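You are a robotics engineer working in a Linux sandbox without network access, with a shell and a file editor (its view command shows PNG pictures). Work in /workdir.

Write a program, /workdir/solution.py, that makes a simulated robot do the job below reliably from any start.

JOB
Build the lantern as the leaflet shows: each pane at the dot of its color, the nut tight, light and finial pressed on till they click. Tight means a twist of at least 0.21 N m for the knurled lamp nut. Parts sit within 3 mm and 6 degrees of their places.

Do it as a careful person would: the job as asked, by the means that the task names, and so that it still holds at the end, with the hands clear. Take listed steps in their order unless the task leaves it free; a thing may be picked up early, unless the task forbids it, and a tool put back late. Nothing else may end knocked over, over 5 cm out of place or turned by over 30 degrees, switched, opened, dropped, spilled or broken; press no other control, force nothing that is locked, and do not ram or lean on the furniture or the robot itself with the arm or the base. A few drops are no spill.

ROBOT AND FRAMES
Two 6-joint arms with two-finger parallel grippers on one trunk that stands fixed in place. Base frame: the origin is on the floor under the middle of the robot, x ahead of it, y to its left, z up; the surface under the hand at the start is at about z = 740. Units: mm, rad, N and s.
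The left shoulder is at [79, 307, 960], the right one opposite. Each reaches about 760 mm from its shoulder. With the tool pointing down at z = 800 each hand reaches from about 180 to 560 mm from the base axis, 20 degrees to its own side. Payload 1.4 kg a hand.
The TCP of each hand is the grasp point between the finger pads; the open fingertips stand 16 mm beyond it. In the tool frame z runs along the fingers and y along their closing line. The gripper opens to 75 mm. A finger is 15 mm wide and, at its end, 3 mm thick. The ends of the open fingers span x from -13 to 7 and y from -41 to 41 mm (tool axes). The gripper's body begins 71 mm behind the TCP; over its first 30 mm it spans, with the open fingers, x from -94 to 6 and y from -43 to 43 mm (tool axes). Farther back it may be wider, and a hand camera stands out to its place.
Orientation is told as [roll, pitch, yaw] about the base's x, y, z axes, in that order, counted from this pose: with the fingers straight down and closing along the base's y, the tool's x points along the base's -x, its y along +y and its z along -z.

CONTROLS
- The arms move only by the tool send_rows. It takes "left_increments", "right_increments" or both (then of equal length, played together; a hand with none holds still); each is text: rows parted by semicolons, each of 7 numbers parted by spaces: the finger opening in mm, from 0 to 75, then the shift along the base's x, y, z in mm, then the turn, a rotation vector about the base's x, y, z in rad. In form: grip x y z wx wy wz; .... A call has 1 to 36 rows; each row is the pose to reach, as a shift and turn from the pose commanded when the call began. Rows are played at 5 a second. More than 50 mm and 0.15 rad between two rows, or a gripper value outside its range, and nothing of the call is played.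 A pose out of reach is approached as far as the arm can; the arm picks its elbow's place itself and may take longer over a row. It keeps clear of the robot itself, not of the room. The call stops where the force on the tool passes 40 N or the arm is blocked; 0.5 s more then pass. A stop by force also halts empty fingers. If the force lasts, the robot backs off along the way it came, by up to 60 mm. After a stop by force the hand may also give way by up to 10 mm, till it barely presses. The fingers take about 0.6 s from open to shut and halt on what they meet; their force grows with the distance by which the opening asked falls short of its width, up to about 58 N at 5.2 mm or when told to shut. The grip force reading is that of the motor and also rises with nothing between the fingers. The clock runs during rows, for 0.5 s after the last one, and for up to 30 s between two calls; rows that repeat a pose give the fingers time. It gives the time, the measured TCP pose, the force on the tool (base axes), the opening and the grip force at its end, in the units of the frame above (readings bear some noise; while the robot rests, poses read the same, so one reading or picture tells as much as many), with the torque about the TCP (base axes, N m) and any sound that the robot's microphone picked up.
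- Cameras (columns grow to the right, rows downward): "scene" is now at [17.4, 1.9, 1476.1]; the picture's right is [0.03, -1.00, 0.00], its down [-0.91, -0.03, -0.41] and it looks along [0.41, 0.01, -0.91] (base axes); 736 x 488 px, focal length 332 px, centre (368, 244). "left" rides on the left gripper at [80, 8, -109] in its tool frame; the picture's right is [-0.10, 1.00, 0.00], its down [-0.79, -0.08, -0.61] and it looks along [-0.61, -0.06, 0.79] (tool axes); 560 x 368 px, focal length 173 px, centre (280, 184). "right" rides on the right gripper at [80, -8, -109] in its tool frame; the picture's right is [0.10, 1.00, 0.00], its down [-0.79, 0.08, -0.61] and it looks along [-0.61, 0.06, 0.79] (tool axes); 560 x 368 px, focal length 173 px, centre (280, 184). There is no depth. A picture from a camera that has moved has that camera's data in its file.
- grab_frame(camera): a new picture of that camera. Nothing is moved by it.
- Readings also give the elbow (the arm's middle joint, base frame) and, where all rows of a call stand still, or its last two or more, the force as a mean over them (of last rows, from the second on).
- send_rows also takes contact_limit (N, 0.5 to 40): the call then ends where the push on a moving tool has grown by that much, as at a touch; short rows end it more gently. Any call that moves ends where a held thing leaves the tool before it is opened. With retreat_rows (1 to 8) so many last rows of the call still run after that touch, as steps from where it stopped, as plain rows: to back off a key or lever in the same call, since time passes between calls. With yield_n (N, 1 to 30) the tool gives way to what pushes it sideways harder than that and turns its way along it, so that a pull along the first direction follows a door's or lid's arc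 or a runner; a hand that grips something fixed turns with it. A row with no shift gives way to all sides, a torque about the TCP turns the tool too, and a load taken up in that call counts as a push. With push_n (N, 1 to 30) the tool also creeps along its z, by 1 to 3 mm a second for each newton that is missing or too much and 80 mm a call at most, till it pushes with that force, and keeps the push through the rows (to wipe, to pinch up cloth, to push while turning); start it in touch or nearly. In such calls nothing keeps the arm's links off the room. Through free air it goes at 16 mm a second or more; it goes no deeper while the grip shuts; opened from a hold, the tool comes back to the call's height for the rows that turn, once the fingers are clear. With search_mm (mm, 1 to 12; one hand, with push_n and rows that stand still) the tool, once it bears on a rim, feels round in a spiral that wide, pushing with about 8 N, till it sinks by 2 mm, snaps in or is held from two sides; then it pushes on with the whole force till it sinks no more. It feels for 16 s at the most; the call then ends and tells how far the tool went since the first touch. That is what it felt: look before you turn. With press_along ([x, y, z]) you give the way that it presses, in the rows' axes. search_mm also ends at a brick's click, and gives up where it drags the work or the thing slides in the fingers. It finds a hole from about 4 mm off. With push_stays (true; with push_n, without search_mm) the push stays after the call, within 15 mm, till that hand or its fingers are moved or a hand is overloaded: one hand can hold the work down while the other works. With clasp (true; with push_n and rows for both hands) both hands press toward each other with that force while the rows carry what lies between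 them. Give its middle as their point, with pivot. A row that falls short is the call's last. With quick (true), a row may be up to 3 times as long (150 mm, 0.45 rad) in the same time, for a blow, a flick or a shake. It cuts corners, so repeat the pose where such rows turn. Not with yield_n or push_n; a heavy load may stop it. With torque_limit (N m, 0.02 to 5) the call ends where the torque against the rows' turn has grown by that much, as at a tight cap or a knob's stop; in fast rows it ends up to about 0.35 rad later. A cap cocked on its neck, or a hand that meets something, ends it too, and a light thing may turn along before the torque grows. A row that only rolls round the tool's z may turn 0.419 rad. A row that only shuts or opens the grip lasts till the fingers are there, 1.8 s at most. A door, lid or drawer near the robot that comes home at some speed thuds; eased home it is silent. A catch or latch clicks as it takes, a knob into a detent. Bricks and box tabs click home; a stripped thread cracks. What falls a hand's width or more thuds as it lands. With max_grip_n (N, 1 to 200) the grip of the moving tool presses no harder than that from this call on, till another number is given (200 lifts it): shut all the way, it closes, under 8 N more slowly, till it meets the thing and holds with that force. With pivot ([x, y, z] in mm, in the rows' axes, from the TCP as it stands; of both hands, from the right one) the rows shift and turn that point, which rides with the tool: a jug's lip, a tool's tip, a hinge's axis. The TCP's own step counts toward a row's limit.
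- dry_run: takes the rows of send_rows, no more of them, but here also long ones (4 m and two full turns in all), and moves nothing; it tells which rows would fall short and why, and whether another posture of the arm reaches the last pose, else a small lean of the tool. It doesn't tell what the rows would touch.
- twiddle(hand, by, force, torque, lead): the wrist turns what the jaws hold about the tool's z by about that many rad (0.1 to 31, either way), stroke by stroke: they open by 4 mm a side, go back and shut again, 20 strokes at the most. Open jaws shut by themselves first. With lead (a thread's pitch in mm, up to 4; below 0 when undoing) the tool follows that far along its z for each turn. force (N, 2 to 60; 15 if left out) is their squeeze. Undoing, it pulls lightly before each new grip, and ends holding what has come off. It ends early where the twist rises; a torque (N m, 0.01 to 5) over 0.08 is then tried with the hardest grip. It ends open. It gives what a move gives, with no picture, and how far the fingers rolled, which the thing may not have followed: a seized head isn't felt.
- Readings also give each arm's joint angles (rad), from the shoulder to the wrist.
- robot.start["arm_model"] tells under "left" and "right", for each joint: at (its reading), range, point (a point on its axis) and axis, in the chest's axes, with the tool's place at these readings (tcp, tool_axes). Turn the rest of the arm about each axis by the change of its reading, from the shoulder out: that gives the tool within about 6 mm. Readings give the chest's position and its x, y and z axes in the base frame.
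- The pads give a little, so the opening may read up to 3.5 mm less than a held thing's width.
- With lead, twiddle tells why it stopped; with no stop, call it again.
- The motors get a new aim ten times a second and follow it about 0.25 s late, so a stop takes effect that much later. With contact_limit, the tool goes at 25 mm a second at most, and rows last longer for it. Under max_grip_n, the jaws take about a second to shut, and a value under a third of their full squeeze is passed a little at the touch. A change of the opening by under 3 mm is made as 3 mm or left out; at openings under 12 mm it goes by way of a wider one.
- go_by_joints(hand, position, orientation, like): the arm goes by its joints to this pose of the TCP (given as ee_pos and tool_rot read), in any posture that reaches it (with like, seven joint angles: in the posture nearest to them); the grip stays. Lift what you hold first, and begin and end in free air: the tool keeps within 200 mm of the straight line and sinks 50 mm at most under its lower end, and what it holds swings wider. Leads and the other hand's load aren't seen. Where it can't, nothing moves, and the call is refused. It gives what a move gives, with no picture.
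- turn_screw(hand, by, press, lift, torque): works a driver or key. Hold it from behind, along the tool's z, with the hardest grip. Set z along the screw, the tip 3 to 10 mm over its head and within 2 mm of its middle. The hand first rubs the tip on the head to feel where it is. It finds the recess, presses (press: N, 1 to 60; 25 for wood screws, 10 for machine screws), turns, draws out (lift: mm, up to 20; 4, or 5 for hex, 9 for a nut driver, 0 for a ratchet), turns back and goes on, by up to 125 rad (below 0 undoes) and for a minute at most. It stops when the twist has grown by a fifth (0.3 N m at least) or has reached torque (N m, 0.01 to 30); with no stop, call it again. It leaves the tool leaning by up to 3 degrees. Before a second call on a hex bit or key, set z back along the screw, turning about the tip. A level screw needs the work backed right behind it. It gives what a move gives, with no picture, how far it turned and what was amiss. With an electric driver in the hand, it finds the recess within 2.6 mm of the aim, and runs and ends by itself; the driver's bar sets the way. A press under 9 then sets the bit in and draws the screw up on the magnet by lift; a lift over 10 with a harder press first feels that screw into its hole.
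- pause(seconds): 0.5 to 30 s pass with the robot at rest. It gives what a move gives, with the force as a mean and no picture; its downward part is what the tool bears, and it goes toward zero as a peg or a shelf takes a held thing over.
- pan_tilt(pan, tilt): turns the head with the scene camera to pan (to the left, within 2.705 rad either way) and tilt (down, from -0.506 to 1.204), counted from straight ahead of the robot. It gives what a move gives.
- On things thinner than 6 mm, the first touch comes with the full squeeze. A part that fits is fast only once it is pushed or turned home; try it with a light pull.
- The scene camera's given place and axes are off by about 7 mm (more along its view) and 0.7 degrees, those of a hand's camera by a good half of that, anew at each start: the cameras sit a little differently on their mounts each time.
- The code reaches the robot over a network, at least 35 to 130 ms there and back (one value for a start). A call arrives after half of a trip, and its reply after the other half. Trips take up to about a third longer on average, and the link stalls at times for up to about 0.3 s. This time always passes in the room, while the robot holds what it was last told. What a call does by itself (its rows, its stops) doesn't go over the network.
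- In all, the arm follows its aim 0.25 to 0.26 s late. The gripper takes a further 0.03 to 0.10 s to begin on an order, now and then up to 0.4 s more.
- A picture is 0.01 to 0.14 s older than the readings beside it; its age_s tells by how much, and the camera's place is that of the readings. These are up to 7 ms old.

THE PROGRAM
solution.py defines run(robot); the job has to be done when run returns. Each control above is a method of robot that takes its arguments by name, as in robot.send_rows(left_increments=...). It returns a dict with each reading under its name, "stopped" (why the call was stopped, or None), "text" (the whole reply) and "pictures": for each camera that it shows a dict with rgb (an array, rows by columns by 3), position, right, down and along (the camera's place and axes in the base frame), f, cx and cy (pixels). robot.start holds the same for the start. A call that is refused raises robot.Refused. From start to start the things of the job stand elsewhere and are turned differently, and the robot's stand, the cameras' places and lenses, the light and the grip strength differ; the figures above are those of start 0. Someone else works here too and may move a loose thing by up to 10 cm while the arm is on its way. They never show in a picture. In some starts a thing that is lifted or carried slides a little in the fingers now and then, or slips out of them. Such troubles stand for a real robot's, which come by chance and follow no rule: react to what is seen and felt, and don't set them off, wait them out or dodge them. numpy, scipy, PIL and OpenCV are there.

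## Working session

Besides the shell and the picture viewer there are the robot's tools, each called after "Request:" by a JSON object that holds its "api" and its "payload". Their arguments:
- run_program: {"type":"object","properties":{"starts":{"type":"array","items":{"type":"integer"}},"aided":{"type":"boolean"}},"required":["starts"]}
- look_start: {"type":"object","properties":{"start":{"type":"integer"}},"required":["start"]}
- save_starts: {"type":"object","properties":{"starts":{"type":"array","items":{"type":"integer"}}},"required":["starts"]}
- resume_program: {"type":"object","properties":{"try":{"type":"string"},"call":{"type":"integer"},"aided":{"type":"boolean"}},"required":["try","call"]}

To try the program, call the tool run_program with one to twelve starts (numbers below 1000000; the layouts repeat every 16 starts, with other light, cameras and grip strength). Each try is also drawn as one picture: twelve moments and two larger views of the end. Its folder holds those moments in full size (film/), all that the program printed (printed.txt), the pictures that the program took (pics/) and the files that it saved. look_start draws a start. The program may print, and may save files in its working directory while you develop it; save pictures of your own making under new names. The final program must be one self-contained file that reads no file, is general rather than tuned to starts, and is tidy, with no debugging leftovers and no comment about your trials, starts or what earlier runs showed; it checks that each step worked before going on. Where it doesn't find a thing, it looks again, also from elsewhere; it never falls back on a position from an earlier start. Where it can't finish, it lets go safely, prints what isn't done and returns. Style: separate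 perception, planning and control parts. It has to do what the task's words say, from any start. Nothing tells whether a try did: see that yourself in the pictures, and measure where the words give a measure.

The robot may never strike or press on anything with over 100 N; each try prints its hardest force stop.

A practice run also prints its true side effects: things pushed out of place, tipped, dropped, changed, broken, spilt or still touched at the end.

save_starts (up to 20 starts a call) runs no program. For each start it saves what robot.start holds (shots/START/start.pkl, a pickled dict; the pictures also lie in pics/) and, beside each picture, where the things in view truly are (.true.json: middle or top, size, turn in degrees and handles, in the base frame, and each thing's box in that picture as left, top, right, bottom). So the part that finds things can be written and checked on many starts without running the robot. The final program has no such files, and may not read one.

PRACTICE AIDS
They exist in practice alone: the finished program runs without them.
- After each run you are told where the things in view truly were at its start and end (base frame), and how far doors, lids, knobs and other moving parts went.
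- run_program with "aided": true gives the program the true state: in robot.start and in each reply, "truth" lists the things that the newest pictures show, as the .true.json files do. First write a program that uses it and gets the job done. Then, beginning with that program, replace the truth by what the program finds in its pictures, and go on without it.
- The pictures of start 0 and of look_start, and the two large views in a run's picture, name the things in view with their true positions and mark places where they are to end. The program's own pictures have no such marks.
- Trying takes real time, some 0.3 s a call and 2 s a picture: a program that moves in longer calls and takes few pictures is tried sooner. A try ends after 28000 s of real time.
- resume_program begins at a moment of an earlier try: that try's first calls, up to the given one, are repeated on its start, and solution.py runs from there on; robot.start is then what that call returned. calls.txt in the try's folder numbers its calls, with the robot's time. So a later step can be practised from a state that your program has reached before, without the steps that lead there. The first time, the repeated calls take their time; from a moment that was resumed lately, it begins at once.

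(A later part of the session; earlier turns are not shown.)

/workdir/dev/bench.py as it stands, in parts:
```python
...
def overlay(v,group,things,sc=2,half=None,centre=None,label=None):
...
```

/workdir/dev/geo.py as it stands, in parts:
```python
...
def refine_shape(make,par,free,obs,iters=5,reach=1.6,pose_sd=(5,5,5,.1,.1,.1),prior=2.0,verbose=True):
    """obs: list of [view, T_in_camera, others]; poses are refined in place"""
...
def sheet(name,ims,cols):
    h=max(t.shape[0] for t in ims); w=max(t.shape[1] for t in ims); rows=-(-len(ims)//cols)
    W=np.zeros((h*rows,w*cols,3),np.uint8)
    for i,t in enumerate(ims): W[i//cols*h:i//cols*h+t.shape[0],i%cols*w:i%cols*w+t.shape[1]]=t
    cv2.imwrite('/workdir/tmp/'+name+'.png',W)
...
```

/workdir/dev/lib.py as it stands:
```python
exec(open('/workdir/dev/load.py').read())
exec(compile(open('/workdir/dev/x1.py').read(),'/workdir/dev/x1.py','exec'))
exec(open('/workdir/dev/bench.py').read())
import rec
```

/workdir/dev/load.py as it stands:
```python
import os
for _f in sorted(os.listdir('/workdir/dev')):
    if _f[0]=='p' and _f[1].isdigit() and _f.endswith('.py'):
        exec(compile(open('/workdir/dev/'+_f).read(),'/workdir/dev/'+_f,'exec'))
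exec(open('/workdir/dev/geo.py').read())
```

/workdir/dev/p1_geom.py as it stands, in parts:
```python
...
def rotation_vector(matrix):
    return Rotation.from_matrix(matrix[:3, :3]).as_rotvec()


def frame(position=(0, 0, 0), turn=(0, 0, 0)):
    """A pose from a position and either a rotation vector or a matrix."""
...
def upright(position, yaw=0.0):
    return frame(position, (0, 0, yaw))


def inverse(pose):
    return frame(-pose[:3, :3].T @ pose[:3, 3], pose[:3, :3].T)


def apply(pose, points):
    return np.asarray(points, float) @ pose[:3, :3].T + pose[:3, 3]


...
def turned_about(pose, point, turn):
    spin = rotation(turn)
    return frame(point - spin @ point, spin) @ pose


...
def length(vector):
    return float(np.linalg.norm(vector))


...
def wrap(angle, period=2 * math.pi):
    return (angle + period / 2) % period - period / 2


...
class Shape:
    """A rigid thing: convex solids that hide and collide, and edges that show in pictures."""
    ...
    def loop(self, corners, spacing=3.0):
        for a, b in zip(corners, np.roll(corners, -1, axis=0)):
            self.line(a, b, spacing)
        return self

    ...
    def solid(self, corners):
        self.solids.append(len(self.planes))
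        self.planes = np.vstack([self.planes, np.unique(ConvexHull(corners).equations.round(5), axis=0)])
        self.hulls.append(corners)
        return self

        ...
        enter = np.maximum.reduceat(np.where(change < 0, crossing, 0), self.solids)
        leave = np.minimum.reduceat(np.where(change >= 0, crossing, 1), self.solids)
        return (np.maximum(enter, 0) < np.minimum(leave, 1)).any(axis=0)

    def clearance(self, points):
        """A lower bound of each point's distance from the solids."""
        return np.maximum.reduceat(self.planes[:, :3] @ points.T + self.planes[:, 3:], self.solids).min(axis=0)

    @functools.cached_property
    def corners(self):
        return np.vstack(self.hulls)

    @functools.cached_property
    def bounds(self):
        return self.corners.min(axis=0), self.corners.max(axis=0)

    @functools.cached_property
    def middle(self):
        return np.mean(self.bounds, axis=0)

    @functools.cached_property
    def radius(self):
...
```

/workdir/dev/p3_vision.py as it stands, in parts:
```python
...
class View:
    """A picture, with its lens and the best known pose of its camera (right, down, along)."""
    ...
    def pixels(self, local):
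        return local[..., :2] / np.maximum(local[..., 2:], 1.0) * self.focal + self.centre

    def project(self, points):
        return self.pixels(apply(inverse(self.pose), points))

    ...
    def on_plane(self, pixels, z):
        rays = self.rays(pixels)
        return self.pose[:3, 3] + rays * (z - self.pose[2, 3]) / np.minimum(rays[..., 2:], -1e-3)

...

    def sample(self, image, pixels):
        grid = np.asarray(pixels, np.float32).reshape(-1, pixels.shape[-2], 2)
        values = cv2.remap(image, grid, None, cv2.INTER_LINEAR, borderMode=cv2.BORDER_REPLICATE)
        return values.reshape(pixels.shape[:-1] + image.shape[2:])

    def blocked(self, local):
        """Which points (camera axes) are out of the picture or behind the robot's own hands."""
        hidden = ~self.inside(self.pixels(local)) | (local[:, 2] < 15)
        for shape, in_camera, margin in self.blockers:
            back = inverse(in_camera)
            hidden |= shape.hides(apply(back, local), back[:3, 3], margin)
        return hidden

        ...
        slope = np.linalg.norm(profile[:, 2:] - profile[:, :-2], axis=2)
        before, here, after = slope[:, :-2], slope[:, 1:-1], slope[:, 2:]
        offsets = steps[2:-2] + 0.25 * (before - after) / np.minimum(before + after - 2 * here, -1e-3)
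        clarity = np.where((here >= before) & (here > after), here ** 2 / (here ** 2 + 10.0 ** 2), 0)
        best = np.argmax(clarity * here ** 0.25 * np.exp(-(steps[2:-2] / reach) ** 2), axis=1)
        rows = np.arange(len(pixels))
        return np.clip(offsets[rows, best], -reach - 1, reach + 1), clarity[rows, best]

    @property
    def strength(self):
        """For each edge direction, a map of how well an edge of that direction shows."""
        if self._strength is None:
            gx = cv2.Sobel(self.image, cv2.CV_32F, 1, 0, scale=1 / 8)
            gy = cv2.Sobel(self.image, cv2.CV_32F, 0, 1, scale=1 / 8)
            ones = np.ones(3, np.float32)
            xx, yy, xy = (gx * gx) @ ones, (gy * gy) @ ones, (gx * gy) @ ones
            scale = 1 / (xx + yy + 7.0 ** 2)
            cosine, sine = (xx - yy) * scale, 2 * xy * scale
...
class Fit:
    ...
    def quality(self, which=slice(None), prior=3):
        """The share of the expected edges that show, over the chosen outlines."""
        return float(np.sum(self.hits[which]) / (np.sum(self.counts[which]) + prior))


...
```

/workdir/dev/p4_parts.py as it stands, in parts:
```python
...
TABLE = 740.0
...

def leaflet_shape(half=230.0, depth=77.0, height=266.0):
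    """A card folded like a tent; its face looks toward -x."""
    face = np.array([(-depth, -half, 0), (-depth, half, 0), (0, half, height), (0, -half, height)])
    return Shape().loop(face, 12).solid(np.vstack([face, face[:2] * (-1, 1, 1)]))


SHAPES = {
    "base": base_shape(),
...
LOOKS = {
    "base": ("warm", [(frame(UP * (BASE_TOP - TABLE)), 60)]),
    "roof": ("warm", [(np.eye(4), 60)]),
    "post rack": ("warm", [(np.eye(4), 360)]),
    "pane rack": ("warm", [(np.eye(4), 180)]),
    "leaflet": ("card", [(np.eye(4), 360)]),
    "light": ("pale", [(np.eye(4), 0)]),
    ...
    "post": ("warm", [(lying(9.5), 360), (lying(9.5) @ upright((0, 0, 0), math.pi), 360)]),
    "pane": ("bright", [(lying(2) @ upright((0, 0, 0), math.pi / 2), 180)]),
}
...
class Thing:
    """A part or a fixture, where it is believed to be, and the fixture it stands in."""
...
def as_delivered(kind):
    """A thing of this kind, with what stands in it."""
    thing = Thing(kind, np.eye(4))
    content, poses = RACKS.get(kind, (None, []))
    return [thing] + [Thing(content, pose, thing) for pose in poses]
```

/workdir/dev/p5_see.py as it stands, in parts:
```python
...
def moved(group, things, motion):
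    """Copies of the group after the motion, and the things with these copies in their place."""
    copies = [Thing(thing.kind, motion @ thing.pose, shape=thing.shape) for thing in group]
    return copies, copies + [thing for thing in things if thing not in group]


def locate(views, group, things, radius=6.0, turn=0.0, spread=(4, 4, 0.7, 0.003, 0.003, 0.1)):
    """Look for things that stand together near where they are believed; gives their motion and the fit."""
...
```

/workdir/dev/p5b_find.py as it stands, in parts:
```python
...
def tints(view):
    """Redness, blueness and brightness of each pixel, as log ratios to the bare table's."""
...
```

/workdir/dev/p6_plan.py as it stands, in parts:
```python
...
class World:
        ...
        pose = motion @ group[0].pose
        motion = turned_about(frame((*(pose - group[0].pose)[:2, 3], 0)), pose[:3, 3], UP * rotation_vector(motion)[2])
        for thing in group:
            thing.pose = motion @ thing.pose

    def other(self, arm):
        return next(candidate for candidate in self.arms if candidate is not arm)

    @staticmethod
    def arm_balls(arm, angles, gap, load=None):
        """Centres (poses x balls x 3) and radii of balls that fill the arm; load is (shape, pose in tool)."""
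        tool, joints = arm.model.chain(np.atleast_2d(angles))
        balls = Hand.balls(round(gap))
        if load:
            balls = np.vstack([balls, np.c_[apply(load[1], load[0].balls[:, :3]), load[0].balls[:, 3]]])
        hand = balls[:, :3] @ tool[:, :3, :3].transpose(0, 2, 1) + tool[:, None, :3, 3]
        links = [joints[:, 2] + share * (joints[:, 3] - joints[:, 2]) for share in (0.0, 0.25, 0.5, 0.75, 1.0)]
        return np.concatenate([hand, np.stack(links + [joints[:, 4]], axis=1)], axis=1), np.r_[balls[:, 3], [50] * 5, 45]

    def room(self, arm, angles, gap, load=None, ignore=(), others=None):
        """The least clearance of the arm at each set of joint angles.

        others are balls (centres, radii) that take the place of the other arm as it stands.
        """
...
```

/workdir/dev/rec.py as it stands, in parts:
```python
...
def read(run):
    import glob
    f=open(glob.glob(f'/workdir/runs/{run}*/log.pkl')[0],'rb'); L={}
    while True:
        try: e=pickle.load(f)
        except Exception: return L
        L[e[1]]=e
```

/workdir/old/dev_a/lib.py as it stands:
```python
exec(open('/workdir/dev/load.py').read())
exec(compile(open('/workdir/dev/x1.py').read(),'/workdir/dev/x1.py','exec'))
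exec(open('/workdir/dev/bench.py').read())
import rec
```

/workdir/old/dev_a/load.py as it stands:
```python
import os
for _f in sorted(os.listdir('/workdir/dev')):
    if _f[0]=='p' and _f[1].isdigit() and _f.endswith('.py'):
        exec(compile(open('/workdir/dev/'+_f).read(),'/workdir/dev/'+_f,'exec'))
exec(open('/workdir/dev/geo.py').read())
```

View /workdir/tmp/m.png

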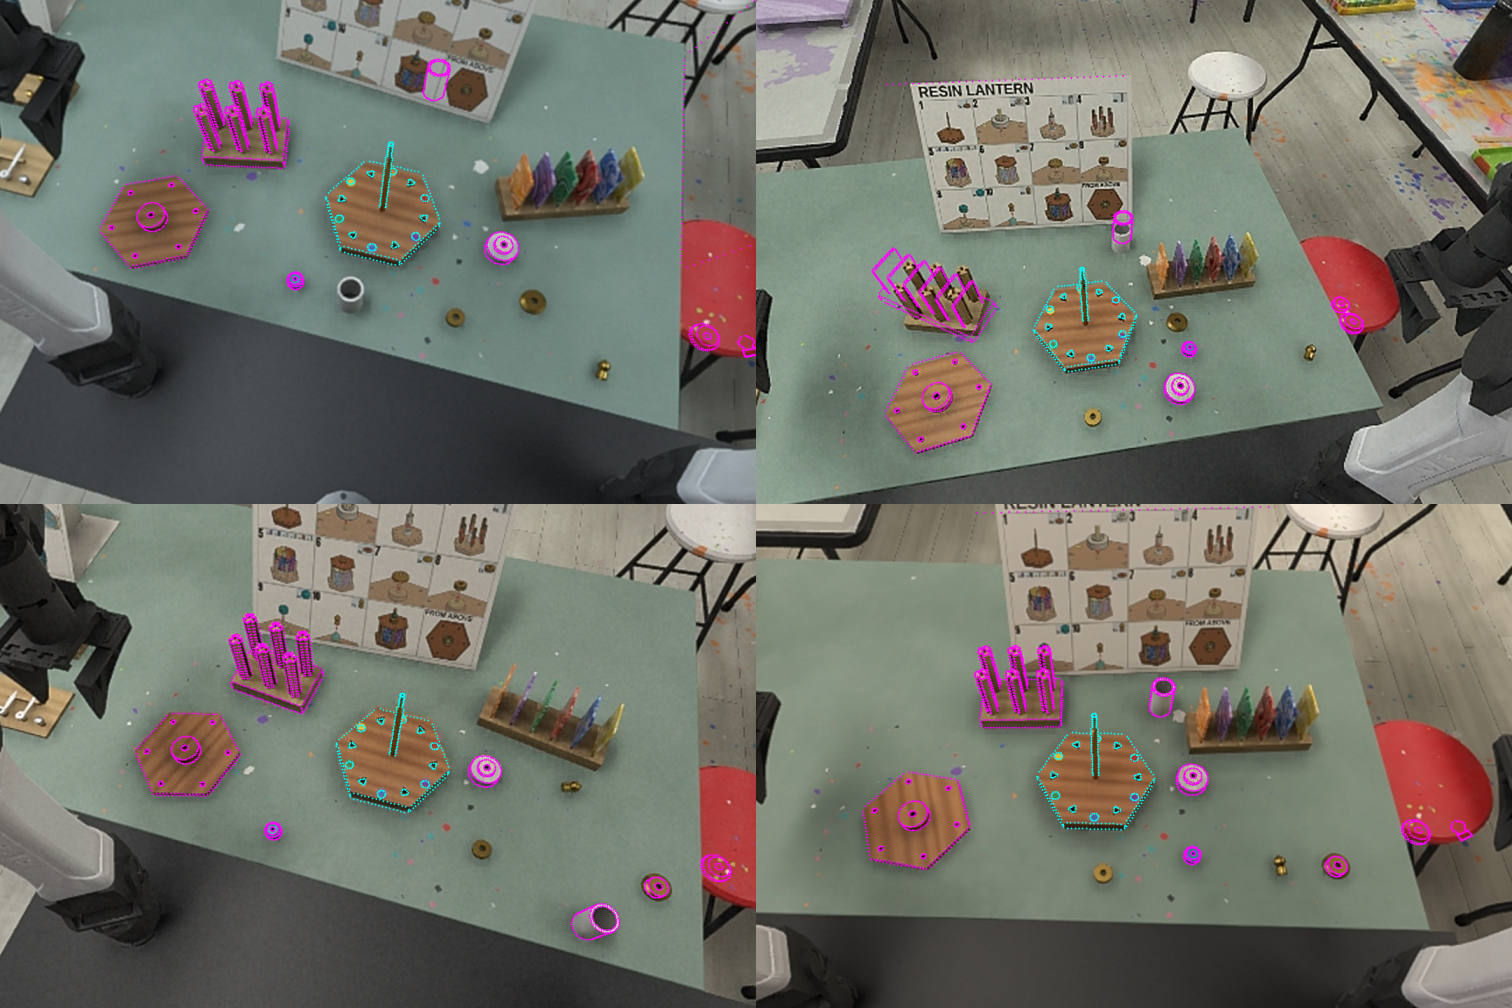

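```bash
cd /workdir; cat > tmp/d2.py <<'E'
import sys,json; sys.path.insert(0,'/workdir/dev')
from lib import *
R=collections.defaultdict(list)
for s in range(16):
    d=pickle.load(open(f'shots/{s}/start.pkl','rb')); v=View(d['pictures']['scene']); T=tints(v)
    th={}
    for c in ('scene','left','right'):
        for t in json.load(open(f'shots/{s}/pics/000_{c}.true.json'))['things']: th[(t['name'],tuple(t['centre']))]=t
    print(s,sorted(collections.Counter(t['name'].split()[-1] for t in th.values()).items()))
    for t in json.load(open(f'shots/{s}/pics/000_scene.true.json'))['things']:
        l,u,r,b=t['box']; m=T[max(u,0):b+1,max(l,0):r+1].reshape(-1,3)
        if len(m)==0: continue
        k=np.linalg.norm(m*(1,1,.3),axis=1); m=m[k>np.percentile(k,55)]
        R[t['name']].append(np.median(m,axis=0))
for k,x in R.items(): x=np.array(x); print(k,len(x),'med',np.median(x,0),'min',x.min(0),'max',x.max(0))
E
python tmp/d2.py; ls runs/004_start1 runs/027_start0; cat runs/004_start1/printed.txt | head
```

```text
0 [('bead', 1), ('cap', 1), ('pane', 6), ('post', 6), ('roof', 1), ('tube', 1)]
runs/004_start1:
calls.txt
film
film.png
log.pkl
pics
printed.txt
solution.py

runs/027_start0:
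calls.txt
ck946.pkl
dumps.pkl
film
film.png
log.pkl
pics
printed.txt
solution.py
trace.txt
pic 4 right cal
pic 6 right cal
pic 8 right cal
pic 10 right cal
unreachable right [358.403 134.163 847.153] [1.085 1.365 0.177 1.5   2.155 0.998] False
pic 11 right cal
pic 13 right cal
pic 16 right cal
pic 18 right cal
pic 20 right calTraceback (most recent call last):
  File "/workdir/tmp/d2.py", line 11, in <module>
    l,u,r,b=t['box']; m=T[max(u,0):b+1,max(l,0):r+1].reshape(-1,3)
            ~^^^^^^^
KeyError: 'box'
```

```bash
cd /workdir; sed -i "s/        l,u,r,b=t\['box'\];/        if 'box' not in t: continue\n        l,u,r,b=t['box'];/" tmp/d2.py; python tmp/d2.py | tail -22; cat > tmp/d3.py <<'E'
import sys,json; sys.path.insert(0,'/workdir/dev')
from lib import *
ims=[]
for s in map(int,sys.argv[1:]):
    d=pickle.load(open(f'shots/{s}/start.pkl','rb')); v=View(d['pictures']['scene']); T=tints(v)
    a=np.dstack([128+T[...,1]*200,128+T[...,2]*0,128+T[...,0]*200]).clip(0,255).astype(np.uint8)
    ims+= [v.rgb[:,:,::-1].astype(np.uint8),a]
sheet('m',ims,2)
E
python tmp/d3.py 3 11 14
```

```text
5 [('bead', 1), ('cap', 1), ('pane', 6), ('post', 6), ('roof', 1), ('tube', 1)]
6 [('bead', 1), ('cap', 1), ('pane', 6), ('post', 6), ('roof', 1), ('tube', 1)]
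7 [('bead', 1), ('cap', 1), ('pane', 6), ('post', 6), ('roof', 1), ('tube', 1)]
8 [('bead', 1), ('cap', 1), ('pane', 6), ('post', 6), ('roof', 1), ('tube', 1)]
9 [('bead', 1), ('cap', 1), ('pane', 6), ('post', 6), ('roof', 1), ('tube', 1)]
10 [('bead', 1), ('cap', 1), ('pane', 6), ('post', 6), ('roof', 1), ('tube', 1)]
11 [('bead', 1), ('cap', 1), ('pane', 6), ('post', 6), ('roof', 1), ('tube', 1)]
12 [('bead', 1), ('cap', 1), ('pane', 6), ('post', 6), ('roof', 1), ('tube', 1)]
13 [('bead', 1), ('cap', 1), ('pane', 6), ('post', 6), ('roof', 1), ('tube', 1)]
14 [('bead', 1), ('cap', 1), ('pane', 6), ('post', 6), ('roof', 1), ('tube', 1)]
15 [('bead', 1), ('cap', 1), ('pane', 6), ('post', 6), ('roof', 1), ('tube', 1)]
lantern post 89 med [ 0.346 -0.336 -0.666] min [ 0.302 -0.38  -0.928] max [ 0.386 -0.222 -0.43 ]
red resin pane 16 med [ 0.672 -0.089 -0.988] min [ 0.373 -0.192 -1.174] max [ 0.774 -0.034 -0.713]
orange resin pane 16 med [ 0.481 -0.411 -0.262] min [ 0.326 -0.498 -0.741] max [ 0.544 -0.234 -0.184]
yellow resin pane 16 med [ 0.216 -0.41  -0.392] min [ 0.119 -0.449 -1.105] max [ 0.259  0.055 -0.312]
green resin pane 16 med [ 0.12  -0.226 -0.755] min [-0.279 -0.252 -0.901] max [ 0.298 -0.163 -0.687]
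blue resin pane 16 med [ 0.125  0.255 -0.751] min [ 0.021 -0.217 -1.105] max [ 0.288  0.326 -0.634]
purple resin pane 16 med [ 0.343  0.284 -0.843] min [ 0.294 -0.213 -0.92 ] max [ 0.451  0.391 -0.735]
lantern roof 16 med [ 0.444 -0.252 -0.321] min [ 0.416 -0.274 -0.424] max [ 0.462 -0.225 -0.115]
roof cap 16 med [ 0.321 -0.575 -0.34 ] min [ 0.28  -0.591 -0.641] max [ 0.334 -0.353 -0.07 ]
resin bead 16 med [-0.865  0.117  0.021] min [-0.978  0.104 -0.276] max [-0.574  0.127  0.123]
diffuser tube 15 med [ 0.132  0.044 -0.259] min [ 0.107  0.033 -1.112] max [0.14  0.053 0.02 ]
```

View /workdir/tmp/m.png

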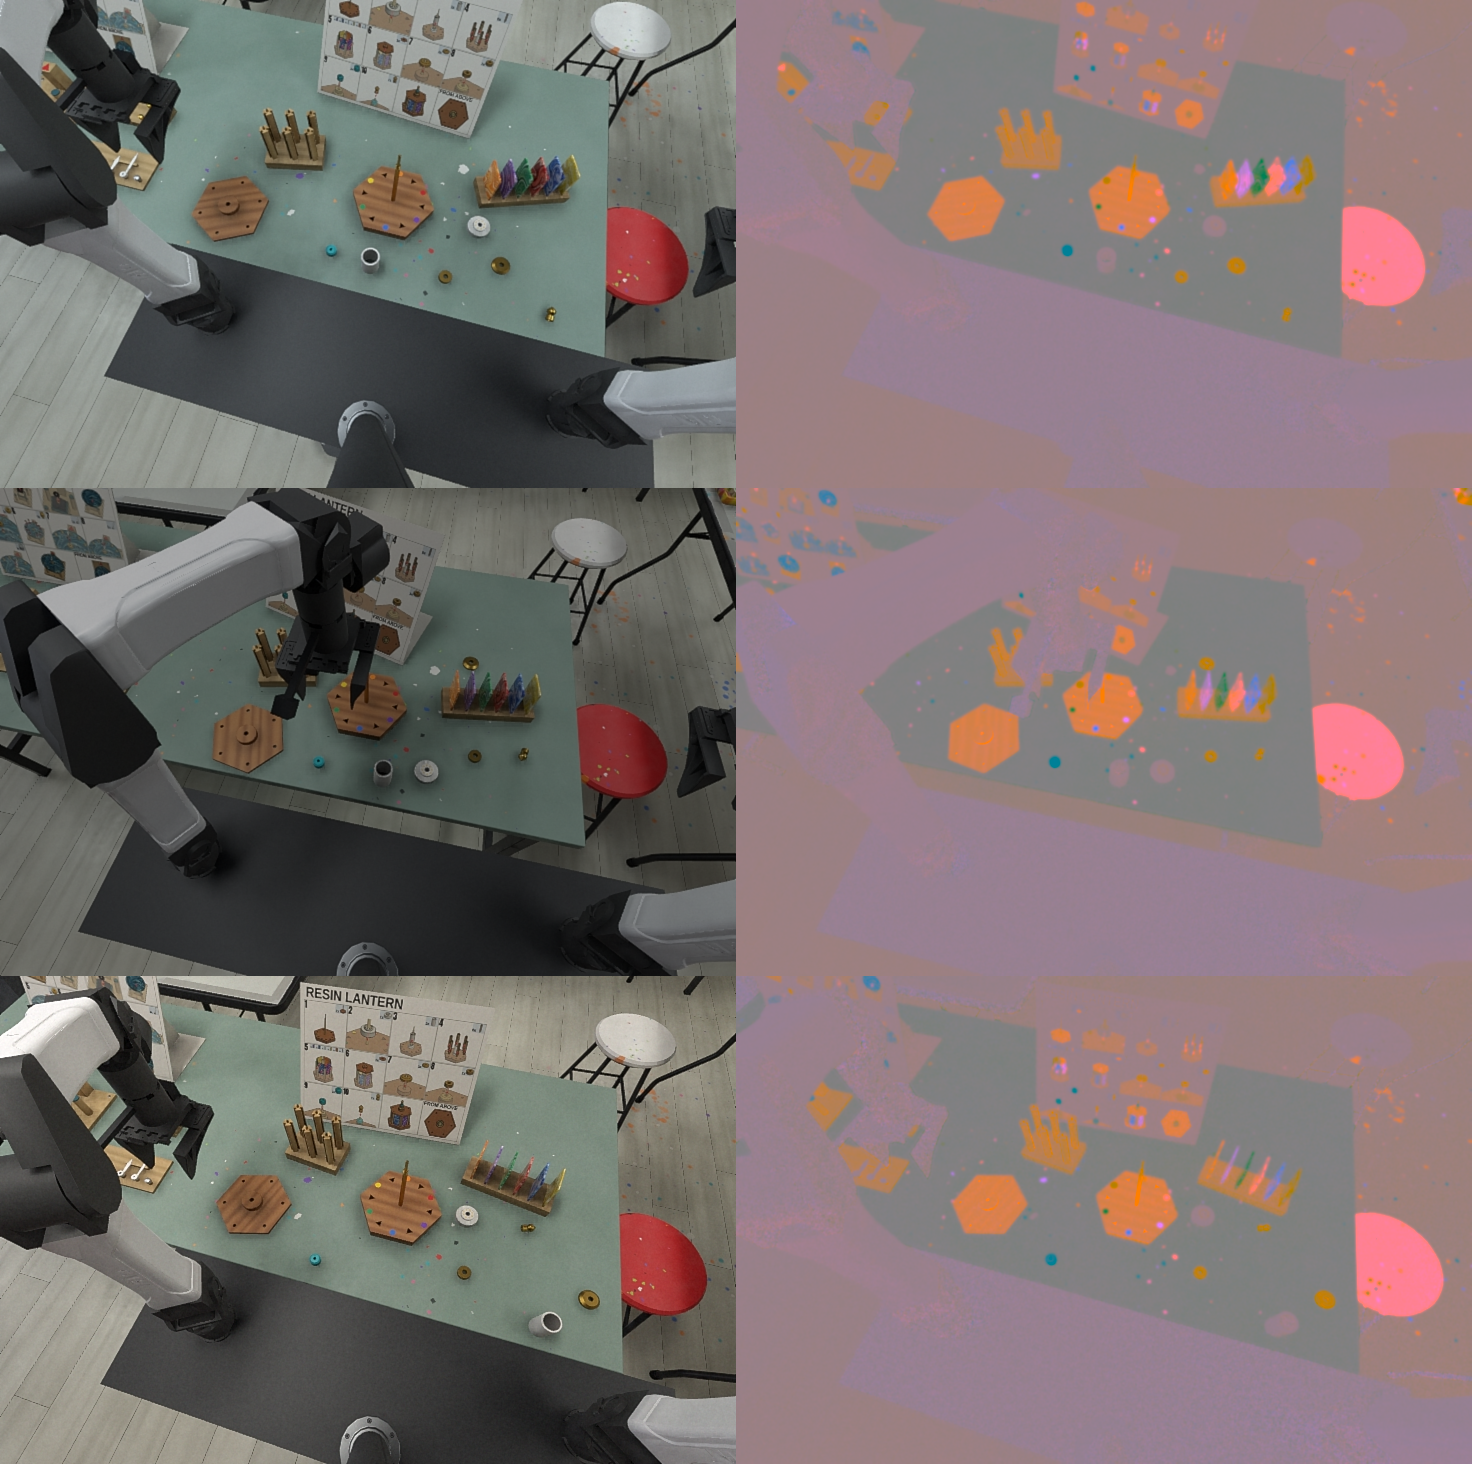

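```bash
cd /workdir; cat > dev/p5b_find.py <<'E'


# =============================================================================
# Perception, part 3: finding things anywhere on the table.
# =============================================================================

def table_grid(spacing, low=(150, -620), high=(720, 540)):
    return np.array([(x, y, TABLE) for x in np.arange(low[0], high[0], spacing)
                     for y in np.arange(low[1], high[1], spacing)])


def ramp(values, low, high):
    return np.clip((values - low) / (high - low), 0, 1)


class Colours:
    """A view's pixels by colour, told from the colour of the bare table."""

    def __init__(self, view):
        logs = np.log(cv2.GaussianBlur(view.rgb, (0, 0), 0.7) + 8)
        tints = np.dstack([logs[..., 0] - logs[..., 1], logs[..., 2] - logs[..., 1], logs[..., 1]])
        local = apply(inverse(view.pose), table_grid(12, (220, -400), (600, 400)))
        local = local[~view.blocked(local)]
        if len(local) > 20:
            samples = view.sample(tints, view.pixels(local))
            samples = samples[samples[:, 0] <= np.percentile(samples[:, 0], 50)]
            tints -= np.median(samples, axis=0)
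        self.tints = tints[..., :2]
        red, blue, bright = np.moveaxis(tints, -1, 0)
        vivid = np.hypot(red, blue)
        grey = ramp(red + 0.5 * blue, 0.04, 0.11) * ramp(-vivid, -0.3, -0.22)
        self.maps = {"warm": ramp(red - 0.6 * blue, 0.2, 0.38) * ramp(-red, -0.9, -0.7),
                     "teal": ramp(-red, 0.25, 0.55) * ramp(blue, -0.15, 0.0),
                     "pale": grey,
                     "vivid": ramp(vivid, 0.16, 0.3),
                     "any": ramp(vivid, 0.05, 0.1)}
        self.bare = (vivid < 0.07) & (bright > -1.0)
        self.table = self._table_top()

    def _table_top(self):
        _, labels, sizes, _ = cv2.connectedComponentsWithStats(
            cv2.erode(self.bare.astype(np.uint8), np.ones((7, 7), np.uint8)))
        wide = np.flatnonzero(sizes[1:, cv2.CC_STAT_AREA] > 600) + 1
        mask = np.zeros(labels.shape, np.uint8)
        if len(wide):
            cv2.fillConvexPoly(mask, cv2.convexHull(cv2.findNonZero(np.isin(labels, wide).astype(np.uint8))), 1)
        return cv2.dilate(mask, np.ones((7, 7), np.uint8)).astype(np.float32)


def silhouette(view, things, blockers=()):
    """A mask of the pixels that these things cover."""
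    mask = np.zeros(view.rgb.shape[:2], np.uint8)
    back = inverse(view.pose)
    for shape, in_camera in [(thing.shape, back @ thing.pose) for thing in things] + [b[:2] for b in blockers]:
        for hull in shape.hulls:
            local = apply(in_camera, hull)
            if local[:, 2].max() > 10:
                corners = (8 * view.pixels(local)).clip(-3e5, 3e5).astype(np.int32)
                cv2.fillConvexPoly(mask, cv2.convexHull(corners), 1, shift=3)
    return mask


def grown(mask, pixels):
    return cv2.dilate(mask, cv2.getStructuringElement(cv2.MORPH_ELLIPSE, (2 * pixels + 1,) * 2))


def overlap(view, group, colour, known):
    """How well (0 to 1) the group's silhouette matches a patch of its colour, where nothing else is known."""
    mask = silhouette(view, group)
    about = grown(mask, int(np.clip(math.sqrt(mask.sum()) / 4, 3, 10))) - mask
    inside, about = (mask > 0) & ~known, (about > 0) & ~known
    return float(colour[inside].sum() / (0.8 * inside.sum() + 0.2 * mask.sum() + colour[about].sum() + 1))


def proposals(view, colour, known, group, rest, period, count):
    """The places and turns on the table at which the group would best cover a patch of its colour."""
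    shape = group[0].shape
    inner = np.vstack([apply(inverse(group[0].pose) @ thing.pose, thing.shape.inner[:24 if thing is group[0] else 4])
                       for thing in group])
    probes = np.vstack([inner, shape.middle + (inner - shape.middle) * np.clip(1 + 35 / shape.radius, 1.6, 2.6)])
    spots = table_grid(np.clip(shape.radius / 4, 4, 16), high=(860 if shape.radius > 200 else 720, 540))
    spots = spots[view.inside(view.project(spots), 0) & (apply(inverse(view.pose), spots)[:, 2] > 30)]
    if len(spots):
        middles = view.project(spots + UP * apply(rest, shape.middle)[2])
        near = cv2.dilate(colour * ~known, np.ones((5, 5) if shape.radius < 40 else (41, 41), np.uint8))
        spots = spots[(view.sample(view.colours.table, view.project(spots)[:, None])[:, 0] > 0.5)
                      & (view.sample(near, middles[:, None])[:, 0] > 0.5)]
    if not len(spots):
        return []
    layers = np.dstack([colour * ~known, ~known]).astype(np.float32)
    layers[[0, -1]] = layers[:, [0, -1]] = 0
    yaws = np.arange(0, max(period, 1), 30 if shape.radius < 30 else 12) * DEG
    merits, chosen = [], []
    for yaw in yaws:
        found = view.sample(layers, view.project(spots[:, None] + apply(upright((0, 0, 0), yaw) @ rest, probes)))
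        inside, outside = (part.mean(axis=1) for part in np.split(found, 2, axis=1))
        merits.append(inside[:, 0] / (0.7 * inside[:, 1] + 0.3) - 0.6 * outside[:, 0] / (0.7 * outside[:, 1] + 0.3))
    merits = np.array(merits)
    while len(chosen) < count and merits.max() > 0.25:
        turn, spot = np.unravel_index(merits.argmax(), merits.shape)
        chosen.append(upright(spots[spot], yaws[turn]) @ rest)
        alike = np.abs(wrap(yaws - yaws[turn], max(period, 1) * DEG)) < (20 if shape.radius > 30 else 40) * DEG
        merits[np.ix_(alike, np.linalg.norm(spots - spots[spot], axis=1) < min(1.5 * shape.radius, 35))] = 0
    return chosen


Find = collections.namedtuple("Find", "score pose")


def search(view, group, things, rests, count=6):
    """Where on the table the view shows the group, best first; things are those already known."""
    radius = group[0].shape.radius
    colour = view.colours.maps[LOOKS[group[0].kind][0]]
    known, finds = grown(silhouette(view, things, view.blockers), 2) > 0, []
    for rest, period in rests:
        for pose in proposals(view, colour, known, group, rest, period, count):
            copies, about = moved(group, things, pose @ inverse(group[0].pose))
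            motion, fit = locate([view], copies, about, np.clip(radius / 4, 6, 24),
                                 (period > 0) * (18 if radius < 30 else 8) * DEG, (4, 4, 3, 0.01, 0.01, 0.1))
            match = overlap(view, moved(copies, [], motion)[0], colour, known)
            finds.append(Find(fit.quality(prior=8) * match, levelled(motion, pose) @ pose))
    return sorted(finds, key=lambda find: -find.score)


def levelled(motion, pose):
    """The part of a motion of something at pose that keeps it on the table."""
    end = (motion @ pose)[:3, 3]
    return turned_about(frame((*(end - pose[:3, 3])[:2], 0)), end, UP * rotation_vector(motion)[2])
E
python - <<'E'
s=open('/workdir/dev/p3_vision.py').read()
s=s.replace("""    @property
    def strength(self):""","""    @functools.cached_property
    def colours(self):
        return Colours(self)

    @property
    def strength(self):""")
open('/workdir/dev/p3_vision.py','w').write(s)
s=open('/workdir/dev/p4_parts.py').read()
s=s.replace('"pane rack": ("warm"','"pane rack": ("vivid"').replace('"leaflet": ("card"','"leaflet": ("any"').replace('"pane": ("bright"','"pane": ("vivid"')
open('/workdir/dev/p4_parts.py','w').write(s)
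E
cat > tmp/d1.py <<'E'
import sys; sys.path.insert(0,'/workdir/dev')
from lib import *
ims=[]
for s in map(int,sys.argv[1:]):
    d=pickle.load(open(f'shots/{s}/start.pkl','rb')); v=View(d['pictures']['scene']); t0=time.process_time()
    things=[Thing('stand',np.eye(4))]; out=[]
    for kind in ('base','roof','post rack','pane rack','leaflet','light','tube','bead','cap','nut','finial'):
        g=as_delivered(kind); t1=time.process_time(); F=search(v,g,things,LOOKS[kind][1][:1])
        if not F: out.append(kind+' none'); continue
        nxt=[f.score for f in F if length((f.pose-F[0].pose)[:3,3])>25]
        out.append('%s %.2f/%.2f'%(kind,F[0].score,max(nxt or [0])))
        if F[0].score>0.2:
            for t in g: t.pose=F[0].pose@t.pose
            things+=g
    print(s,'; '.join(out),'%.1fs'%(time.process_time()-t0))
    ims.append(overlay(v,things[1:],things,2)[0:820,240:1320])
sheet('m',[cv2.resize(i,None,fx=.7,fy=.7,interpolation=cv2.INTER_AREA) for i in ims[:4]],2)
E
python tmp/d1.py 3 9 14 5 0 1 2 4 6 7 8 10 11 12 13 15 && echo OK
```

```text
Traceback (most recent call last):
  File "/workdir/tmp/d1.py", line 8, in <module>
    g=as_delivered(kind); t1=time.process_time(); F=search(v,g,things,LOOKS[kind][1][:1])
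                                                    ~~~~~~^^^^^^^^^^^^^^^^^^^^^^^^^^^^^^^
  File "/workdir/dev/p5b_find.py", line 116, in search
    for pose in proposals(view, colour, known, group, rest, period, count):
                ~~~~~~~~~^^^^^^^^^^^^^^^^^^^^^^^^^^^^^^^^^^^^^^^^^^^^^^^^^
  File "/workdir/dev/p5b_find.py", line 86, in proposals
    spots = spots[(view.sample(view.colours.table, view.project(spots)[:, None])[:, 0] > 0.5)
                   ~~~~~~~~~~~^^^^^^^^^^^^^^^^^^^^^^^^^^^^^^^^^^^^^^^^^^^^^^^^^^
  File "/workdir/dev/p3_vision.py", line 45, in sample
    values = cv2.remap(image, grid, None, cv2.INTER_LINEAR, borderMode=cv2.BORDER_REPLICATE)
cv2.error: OpenCV(4.12.0) /io/opencv/modules/imgproc/src/imgwarp.cpp:1713: error: (-215:Assertion failed) dst.cols < SHRT_MAX && dst.rows < SHRT_MAX && src.cols < SHRT_MAX && src.rows < SHRT_MAX in function 'remap'
```

```bash
cd /workdir; python - <<'E'
s=open('/workdir/dev/p3_vision.py').read()
old=s[s.index("    def sample(self, image, pixels):"):s.index("    def blocked(self, local):")]
s=s.replace(old,'''    @staticmethod
    def sample(image, pixels):
        count = pixels.size // 2
        grid = np.resize(pixels.astype(np.float32), (count // 256 + 1, 256, 2))
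        values = cv2.remap(image, grid, None, cv2.INTER_LINEAR, borderMode=cv2.BORDER_REPLICATE)
        return values.reshape((-1,) + image.shape[2:])[:count].reshape(pixels.shape[:-1] + image.shape[2:])

''')
open('/workdir/dev/p3_vision.py','w').write(s)
s=open('/workdir/dev/p5b_find.py').read()
old=s[s.index("    if len(spots):\n        middles"):s.index("    if not len(spots):\n        return []")]
s=s.replace(old,'''    near = grown(colour * ~known, 2 if shape.radius < 40 else 20)
    spots = spots[(view.sample(view.colours.table, view.project(spots)) > 0.5)
                  & (view.sample(near, view.project(spots + UP * apply(rest, shape.middle)[2])) > 0.5)]
''')
open('/workdir/dev/p5b_find.py','w').write(s)
E
python tmp/d1.py 3 9 14 5 0 1 2 4 6 7 8 10 11 12 13 15 && echo OK
```

```text
3 base 0.68/0.13; roof 0.50/0.13; post rack 0.52/0.11; pane rack 0.39/0.25; leaflet 0.30/0.19; light 0.54/0.20; tube 0.63/0.04; bead 0.42/0.00; cap 0.44/0.10; nut 0.52/0.12; finial 0.34/0.04 3.8s
9 base 0.74/0.10; roof 0.77/0.21; post rack 0.62/0.24; pane rack 0.43/0.14; leaflet 0.32/0.28; light 0.62/0.20; tube 0.58/0.19; bead 0.50/0.00; cap 0.54/0.20; nut 0.65/0.20; finial 0.42/0.27 2.9s
14 base 0.74/0.15; roof 0.69/0.20; post rack 0.59/0.00; pane rack 0.42/0.26; leaflet 0.28/0.23; light 0.59/0.11; tube 0.67/0.06; bead 0.44/0.00; cap 0.67/0.13; nut 0.53/0.21; finial 0.44/0.40 3.3s
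5 base 0.71/0.16; roof 0.43/0.17; post rack 0.52/0.22; pane rack 0.41/0.10; leaflet 0.27/0.24; light 0.57/0.23; tube 0.65/0.12; bead 0.45/0.00; cap 0.61/0.10; nut 0.53/0.18; finial 0.38/0.25 3.4s
0 base 0.73/0.12; roof 0.67/0.15; post rack 0.59/0.00; pane rack 0.34/0.20; leaflet 0.33/0.24; light 0.59/0.13; tube 0.10/0.09; bead 0.49/0.00; cap 0.61/0.14; nut 0.61/0.08; finial 0.28/0.11 3.1s
1 base 0.65/0.15; roof 0.67/0.17; post rack 0.50/0.13; pane rack 0.29/0.19; leaflet 0.22/0.21; light 0.53/0.10; tube 0.11/0.09; bead 0.42/0.00; cap 0.12/0.11; nut 0.47/0.17; finial 0.31/0.28 2.8s
2 base 0.67/0.07; roof 0.65/0.15; post rack 0.51/0.00; pane rack 0.22/0.12; leaflet 0.25/0.12; light 0.55/0.20; tube 0.64/0.14; bead 0.41/0.00; cap 0.51/0.10; nut 0.58/0.16; finial 0.37/0.00 3.3s
4 base 0.69/0.10; roof 0.39/0.13; post rack 0.45/0.07; pane rack 0.34/0.14; leaflet 0.19/0.19; light 0.55/0.23; tube 0.44/0.17; bead 0.43/0.00; cap 0.50/0.13; nut 0.61/0.16; finial 0.38/0.25 2.7s
6 base 0.70/0.11; roof 0.62/0.18; post rack 0.51/0.00; pane rack 0.31/0.12; leaflet 0.30/0.27; light 0.60/0.19; tube 0.47/0.17; bead 0.46/0.00; cap 0.66/0.12; nut 0.52/0.15; finial 0.39/0.13 2.4s
7 base 0.72/0.11; roof 0.42/0.18; post rack 0.53/0.00; pane rack 0.34/0.09; leaflet 0.29/0.21; light 0.57/0.21; tube 0.63/0.13; bead 0.47/0.00; cap 0.48/0.13; nut 0.59/0.19; finial 0.41/0.19 2.5s
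8 base 0.72/0.14; roof 0.70/0.22; post rack 0.55/0.27; pane rack 0.41/0.26; leaflet 0.22/0.17; light 0.59/0.21; tube 0.67/0.08; bead 0.43/0.00; cap 0.54/0.09; nut 0.56/0.14; finial 0.45/0.04 2.7s
10 base 0.75/0.12; roof 0.68/0.23; post rack 0.59/0.12; pane rack 0.30/0.12; leaflet 0.16/0.14; light 0.60/0.27; tube 0.34/0.17; bead 0.53/0.07; cap 0.22/0.20; nut 0.23/0.22; finial 0.51/0.27 2.8s
11 base 0.51/0.11; roof 0.44/0.07; post rack 0.10/0.10; pane rack 0.42/0.16; leaflet 0.17/0.15; light 0.60/0.18; tube 0.66/0.18; bead 0.49/0.00; cap 0.53/0.21; nut 0.48/0.24; finial 0.33/0.32 3.1s
12 base 0.12/0.05; roof 0.75/0.08; post rack 0.12/0.07; pane rack 0.46/0.13; leaflet 0.17/0.10; light 0.59/0.19; tube 0.57/0.15; bead 0.46/0.00; cap 0.65/0.23; nut 0.61/0.26; finial 0.24/0.23 3.3s
13 base 0.76/0.13; roof 0.70/0.20; post rack 0.56/0.16; pane rack 0.28/0.16; leaflet 0.21/0.12; light 0.68/0.16; tube 0.14/0.10; bead 0.55/0.00; cap 0.63/0.14; nut 0.59/0.20; finial 0.48/0.34 2.7s
15 base 0.71/0.13; roof 0.70/0.20; post rack 0.56/0.00; pane rack 0.31/0.19; leaflet 0.35/0.25; light 0.55/0.28; tube 0.57/0.09; bead 0.41/0.00; cap 0.63/0.11; nut 0.55/0.13; finial 0.40/0.24 3.5s
OK
```

View /workdir/tmp/m.png

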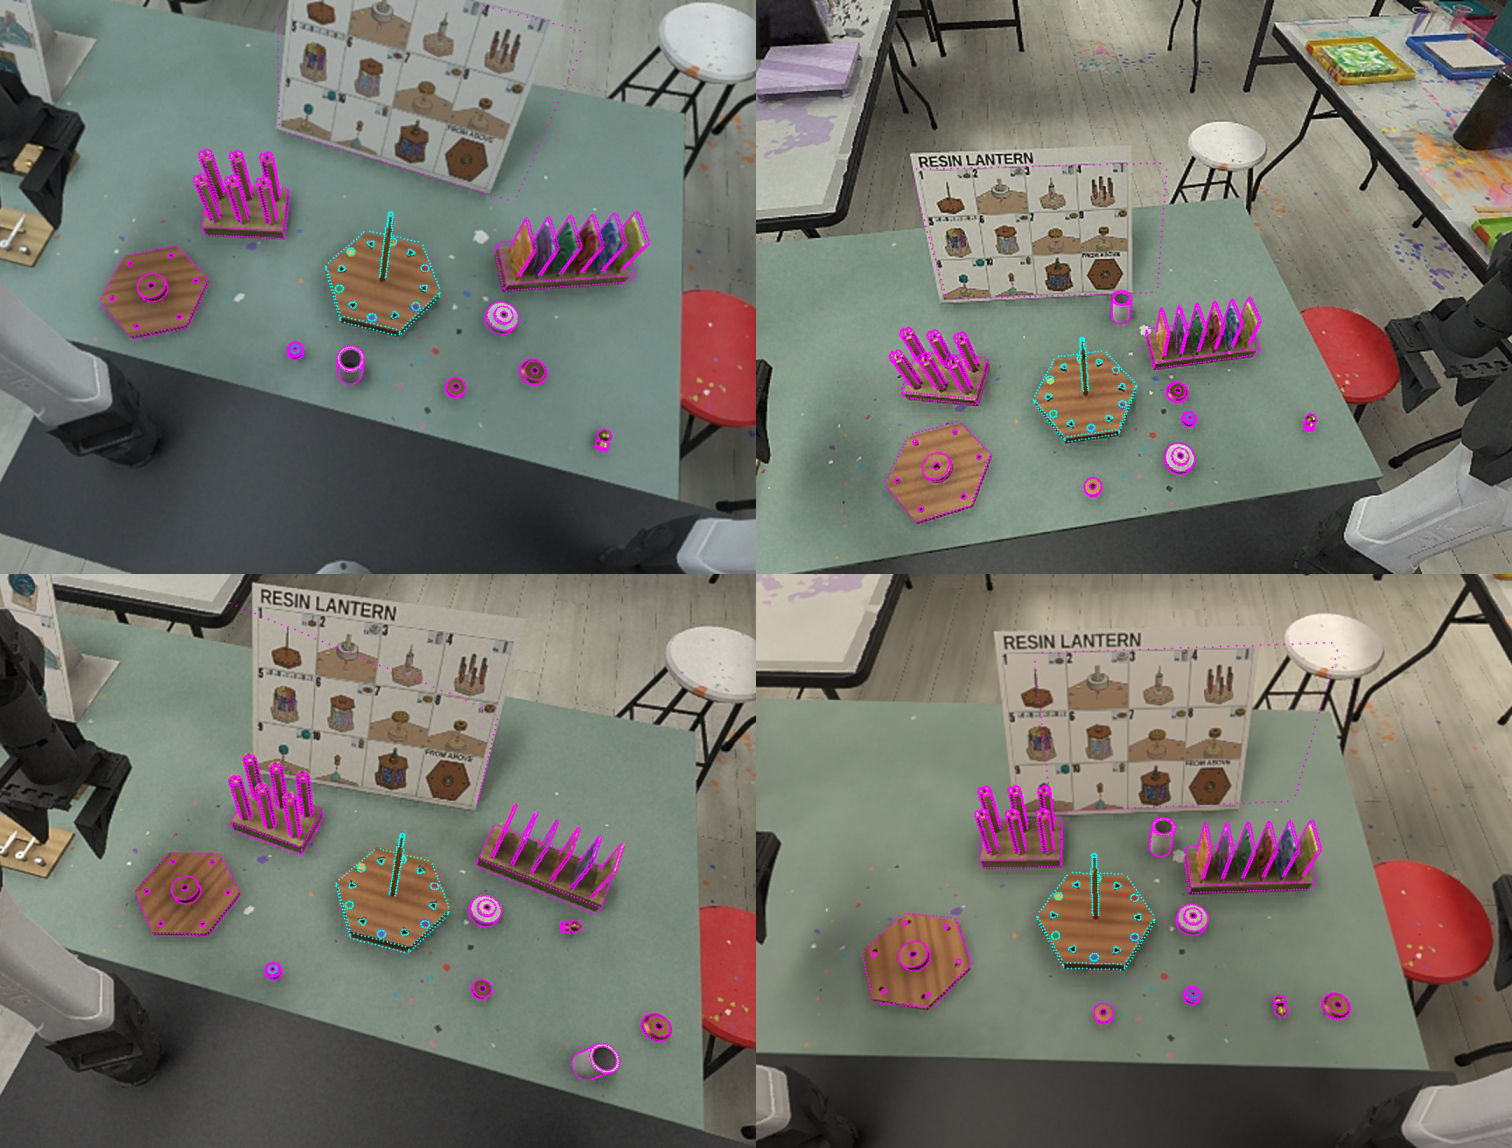

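```bash
cd /workdir; cat > tmp/d4.py <<'E'
import sys; sys.path.insert(0,'/workdir/dev')
from lib import *
from scipy.optimize import least_squares
obs={5:[(1010,812),(1240,808),(1256,628),(995,631)],9:[(941,302),(1131,292),(1131,146),(911,153)]}
O=[]
for s,P in obs.items():
    v=View(pickle.load(open(f'shots/{s}/start.pkl','rb'))['pictures']['scene']); P=np.array(P,float)-(756,574 if s==5 else 0); P=P/1.4+(120,0)-.3
    print(s,v.on_plane(P[:2],740)); O.append((v,P))
def res(x):
    h,d,H=x[:3]; f=np.array([(-d,h,0),(-d,-h,0),(0,-h,H),(0,h,H)]); return np.concatenate([(v.project(apply(upright((*x[3+3*i:5+3*i],740),x[5+3*i]),f))-P).ravel() for i,(v,P) in enumerate(O)])
r=least_squares(res,[200,77,266,700,0,0,700,0,0]); print(r.x,r.fun)
obs=[]
for i,(v,P) in enumerate(O): obs.append([v,inverse(v.pose)@upright((*r.x[3+3*i:5+3*i],740),r.x[5+3*i])])
refine_shape(leaflet_shape,dict(half=r.x[0],depth=r.x[1],height=r.x[2]),['half','depth','height'],obs,pose_sd=(5,5,2,.003,.003,.05),prior=10)
E
python tmp/d4.py
```

```text
5 [[ 643.036  190.806  740.   ]
 [ 663.302 -240.161  740.   ]]
9 [[ 691.397  237.886  740.   ]
 [ 655.171 -173.216  740.   ]]
[211.589 168.068 242.98  820.578 -16.101   0.047 841.519  18.159  -0.09 ] [ 1.316  0.125 -1.794  0.146  0.638 -0.22  -0.231  0.211 -2.049 -0.218  1.343 -0.129 -0.123 -0.505  0.769  0.49 ]
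mad 0.237 half=210.16(0.33) depth=153.48(1.72) height=257.01(1.44)
```

```bash
cd /workdir; python - <<'E'
s=open('/workdir/dev/p4_parts.py').read()
old=s[s.index("def leaflet_shape"):s.index("SHAPES = {")]
s=s.replace(old,'''def leaflet_shape():
    """A card that leans back on its prop; its face looks toward -x."""
    face = np.array([(0, -210, 0), (0, 210, 0), (150, 210, 257), (150, -210, 257)], float)
    return Shape().loop(face, 10).solid(np.vstack([face, face[:2] + (160, 0, 0)]))


''')
open('/workdir/dev/p4_parts.py','w').write(s)
s=open('/workdir/dev/p5b_find.py').read()
s=s.replace(", high=(860 if shape.radius > 200 else 720, 540))",")").replace("high=(720, 540)","high=(760, 540)")
s=s.replace("(period > 0) * (18 if radius < 30 else 8) * DEG","(period > 0) * (8 if radius > 200 else 16) * DEG")
open('/workdir/dev/p5b_find.py','w').write(s)
E
python tmp/d1.py 0 1 10 12 3 9 14 5  2 4 6 7 8 11 13 15 && echo OK
```

```text
0 base 0.73/0.12; roof 0.67/0.16; post rack 0.59/0.00; pane rack 0.33/0.21; leaflet 0.34/0.31; light 0.59/0.13; tube 0.10/0.09; bead 0.49/0.00; cap 0.61/0.14; nut 0.61/0.08; finial 0.28/0.11 5.8s
1 base 0.65/0.14; roof 0.67/0.17; post rack 0.50/0.12; pane rack 0.29/0.20; leaflet 0.30/0.24; light 0.53/0.10; tube 0.09/0.09; bead 0.42/0.00; cap 0.12/0.11; nut 0.47/0.17; finial 0.32/0.28 2.9s
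10 base 0.75/0.12; roof 0.68/0.20; post rack 0.59/0.19; pane rack 0.32/0.12; leaflet 0.37/0.29; light 0.60/0.27; tube 0.34/0.09; bead 0.53/0.00; cap 0.20/0.19; nut 0.23/0.22; finial 0.53/0.28 3.5s
12 base 0.14/0.06; roof 0.75/0.00; post rack 0.12/0.07; pane rack 0.46/0.19; leaflet 0.08/0.07; light 0.59/0.19; tube 0.57/0.15; bead 0.46/0.00; cap 0.65/0.23; nut 0.61/0.26; finial 0.24/0.23 4.4s
3 base 0.68/0.11; roof 0.62/0.14; post rack 0.53/0.12; pane rack 0.40/0.23; leaflet 0.27/0.17; light 0.54/0.20; tube 0.63/0.15; bead 0.42/0.00; cap 0.44/0.11; nut 0.52/0.12; finial 0.34/0.13 4.0s
9 base 0.74/0.11; roof 0.76/0.18; post rack 0.62/0.19; pane rack 0.43/0.22; leaflet 0.33/0.20; light 0.62/0.20; tube 0.58/0.19; bead 0.50/0.07; cap 0.54/0.20; nut 0.65/0.20; finial 0.42/0.26 3.6s
14 base 0.74/0.15; roof 0.69/0.18; post rack 0.59/0.00; pane rack 0.41/0.26; leaflet 0.29/0.14; light 0.59/0.11; tube 0.67/0.06; bead 0.44/0.00; cap 0.67/0.13; nut 0.53/0.21; finial 0.44/0.40 3.9s
5 base 0.71/0.16; roof 0.70/0.18; post rack 0.52/0.22; pane rack 0.42/0.26; leaflet 0.28/0.22; light 0.57/0.17; tube 0.56/0.05; bead 0.45/0.00; cap 0.61/0.06; nut 0.53/0.12; finial 0.38/0.11 4.2s
2 base 0.67/0.09; roof 0.65/0.15; post rack 0.52/0.00; pane rack 0.23/0.22; leaflet 0.21/0.11; light 0.55/0.20; tube 0.64/0.11; bead 0.41/0.00; cap 0.40/0.10; nut 0.58/0.16; finial 0.37/0.15 4.1s
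4 base 0.69/0.10; roof 0.63/0.13; post rack 0.45/0.08; pane rack 0.34/0.20; leaflet 0.20/0.11; light 0.55/0.12; tube 0.31/0.08; bead 0.43/0.00; cap 0.50/0.10; nut 0.61/0.16; finial 0.39/0.25 3.2s
6 base 0.70/0.11; roof 0.62/0.14; post rack 0.51/0.00; pane rack 0.31/0.24; leaflet 0.11/0.11; light 0.60/0.19; tube 0.47/0.17; bead 0.46/0.00; cap 0.66/0.24; nut 0.52/0.23; finial 0.39/0.24 3.1s
7 base 0.72/0.11; roof 0.69/0.14; post rack 0.53/0.00; pane rack 0.34/0.15; leaflet 0.25/0.23; light 0.57/0.21; tube 0.63/0.13; bead 0.47/0.00; cap 0.48/0.11; nut 0.59/0.19; finial 0.41/0.00 3.4s
8 base 0.72/0.15; roof 0.70/0.22; post rack 0.55/0.27; pane rack 0.41/0.27; leaflet 0.30/0.08; light 0.59/0.21; tube 0.67/0.08; bead 0.43/0.00; cap 0.54/0.09; nut 0.56/0.14; finial 0.45/0.04 3.6s
11 base 0.52/0.11; roof 0.71/0.07; post rack 0.10/0.09; pane rack 0.42/0.26; leaflet 0.17/0.10; light 0.60/0.18; tube 0.66/0.18; bead 0.49/0.00; cap 0.53/0.21; nut 0.48/0.24; finial 0.33/0.26 4.4s
13 base 0.76/0.08; roof 0.72/0.21; post rack 0.56/0.16; pane rack 0.27/0.08; leaflet 0.34/0.32; light 0.68/0.13; tube 0.14/0.10; bead 0.55/0.00; cap 0.63/0.14; nut 0.59/0.20; finial 0.48/0.34 4.1s
15 base 0.71/0.14; roof 0.70/0.20; post rack 0.56/0.10; pane rack 0.31/0.20; leaflet 0.18/0.14; light 0.55/0.28; tube 0.57/0.17; bead 0.41/0.05; cap 0.63/0.22; nut 0.55/0.20; finial 0.43/0.21 8.5s
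OK
```

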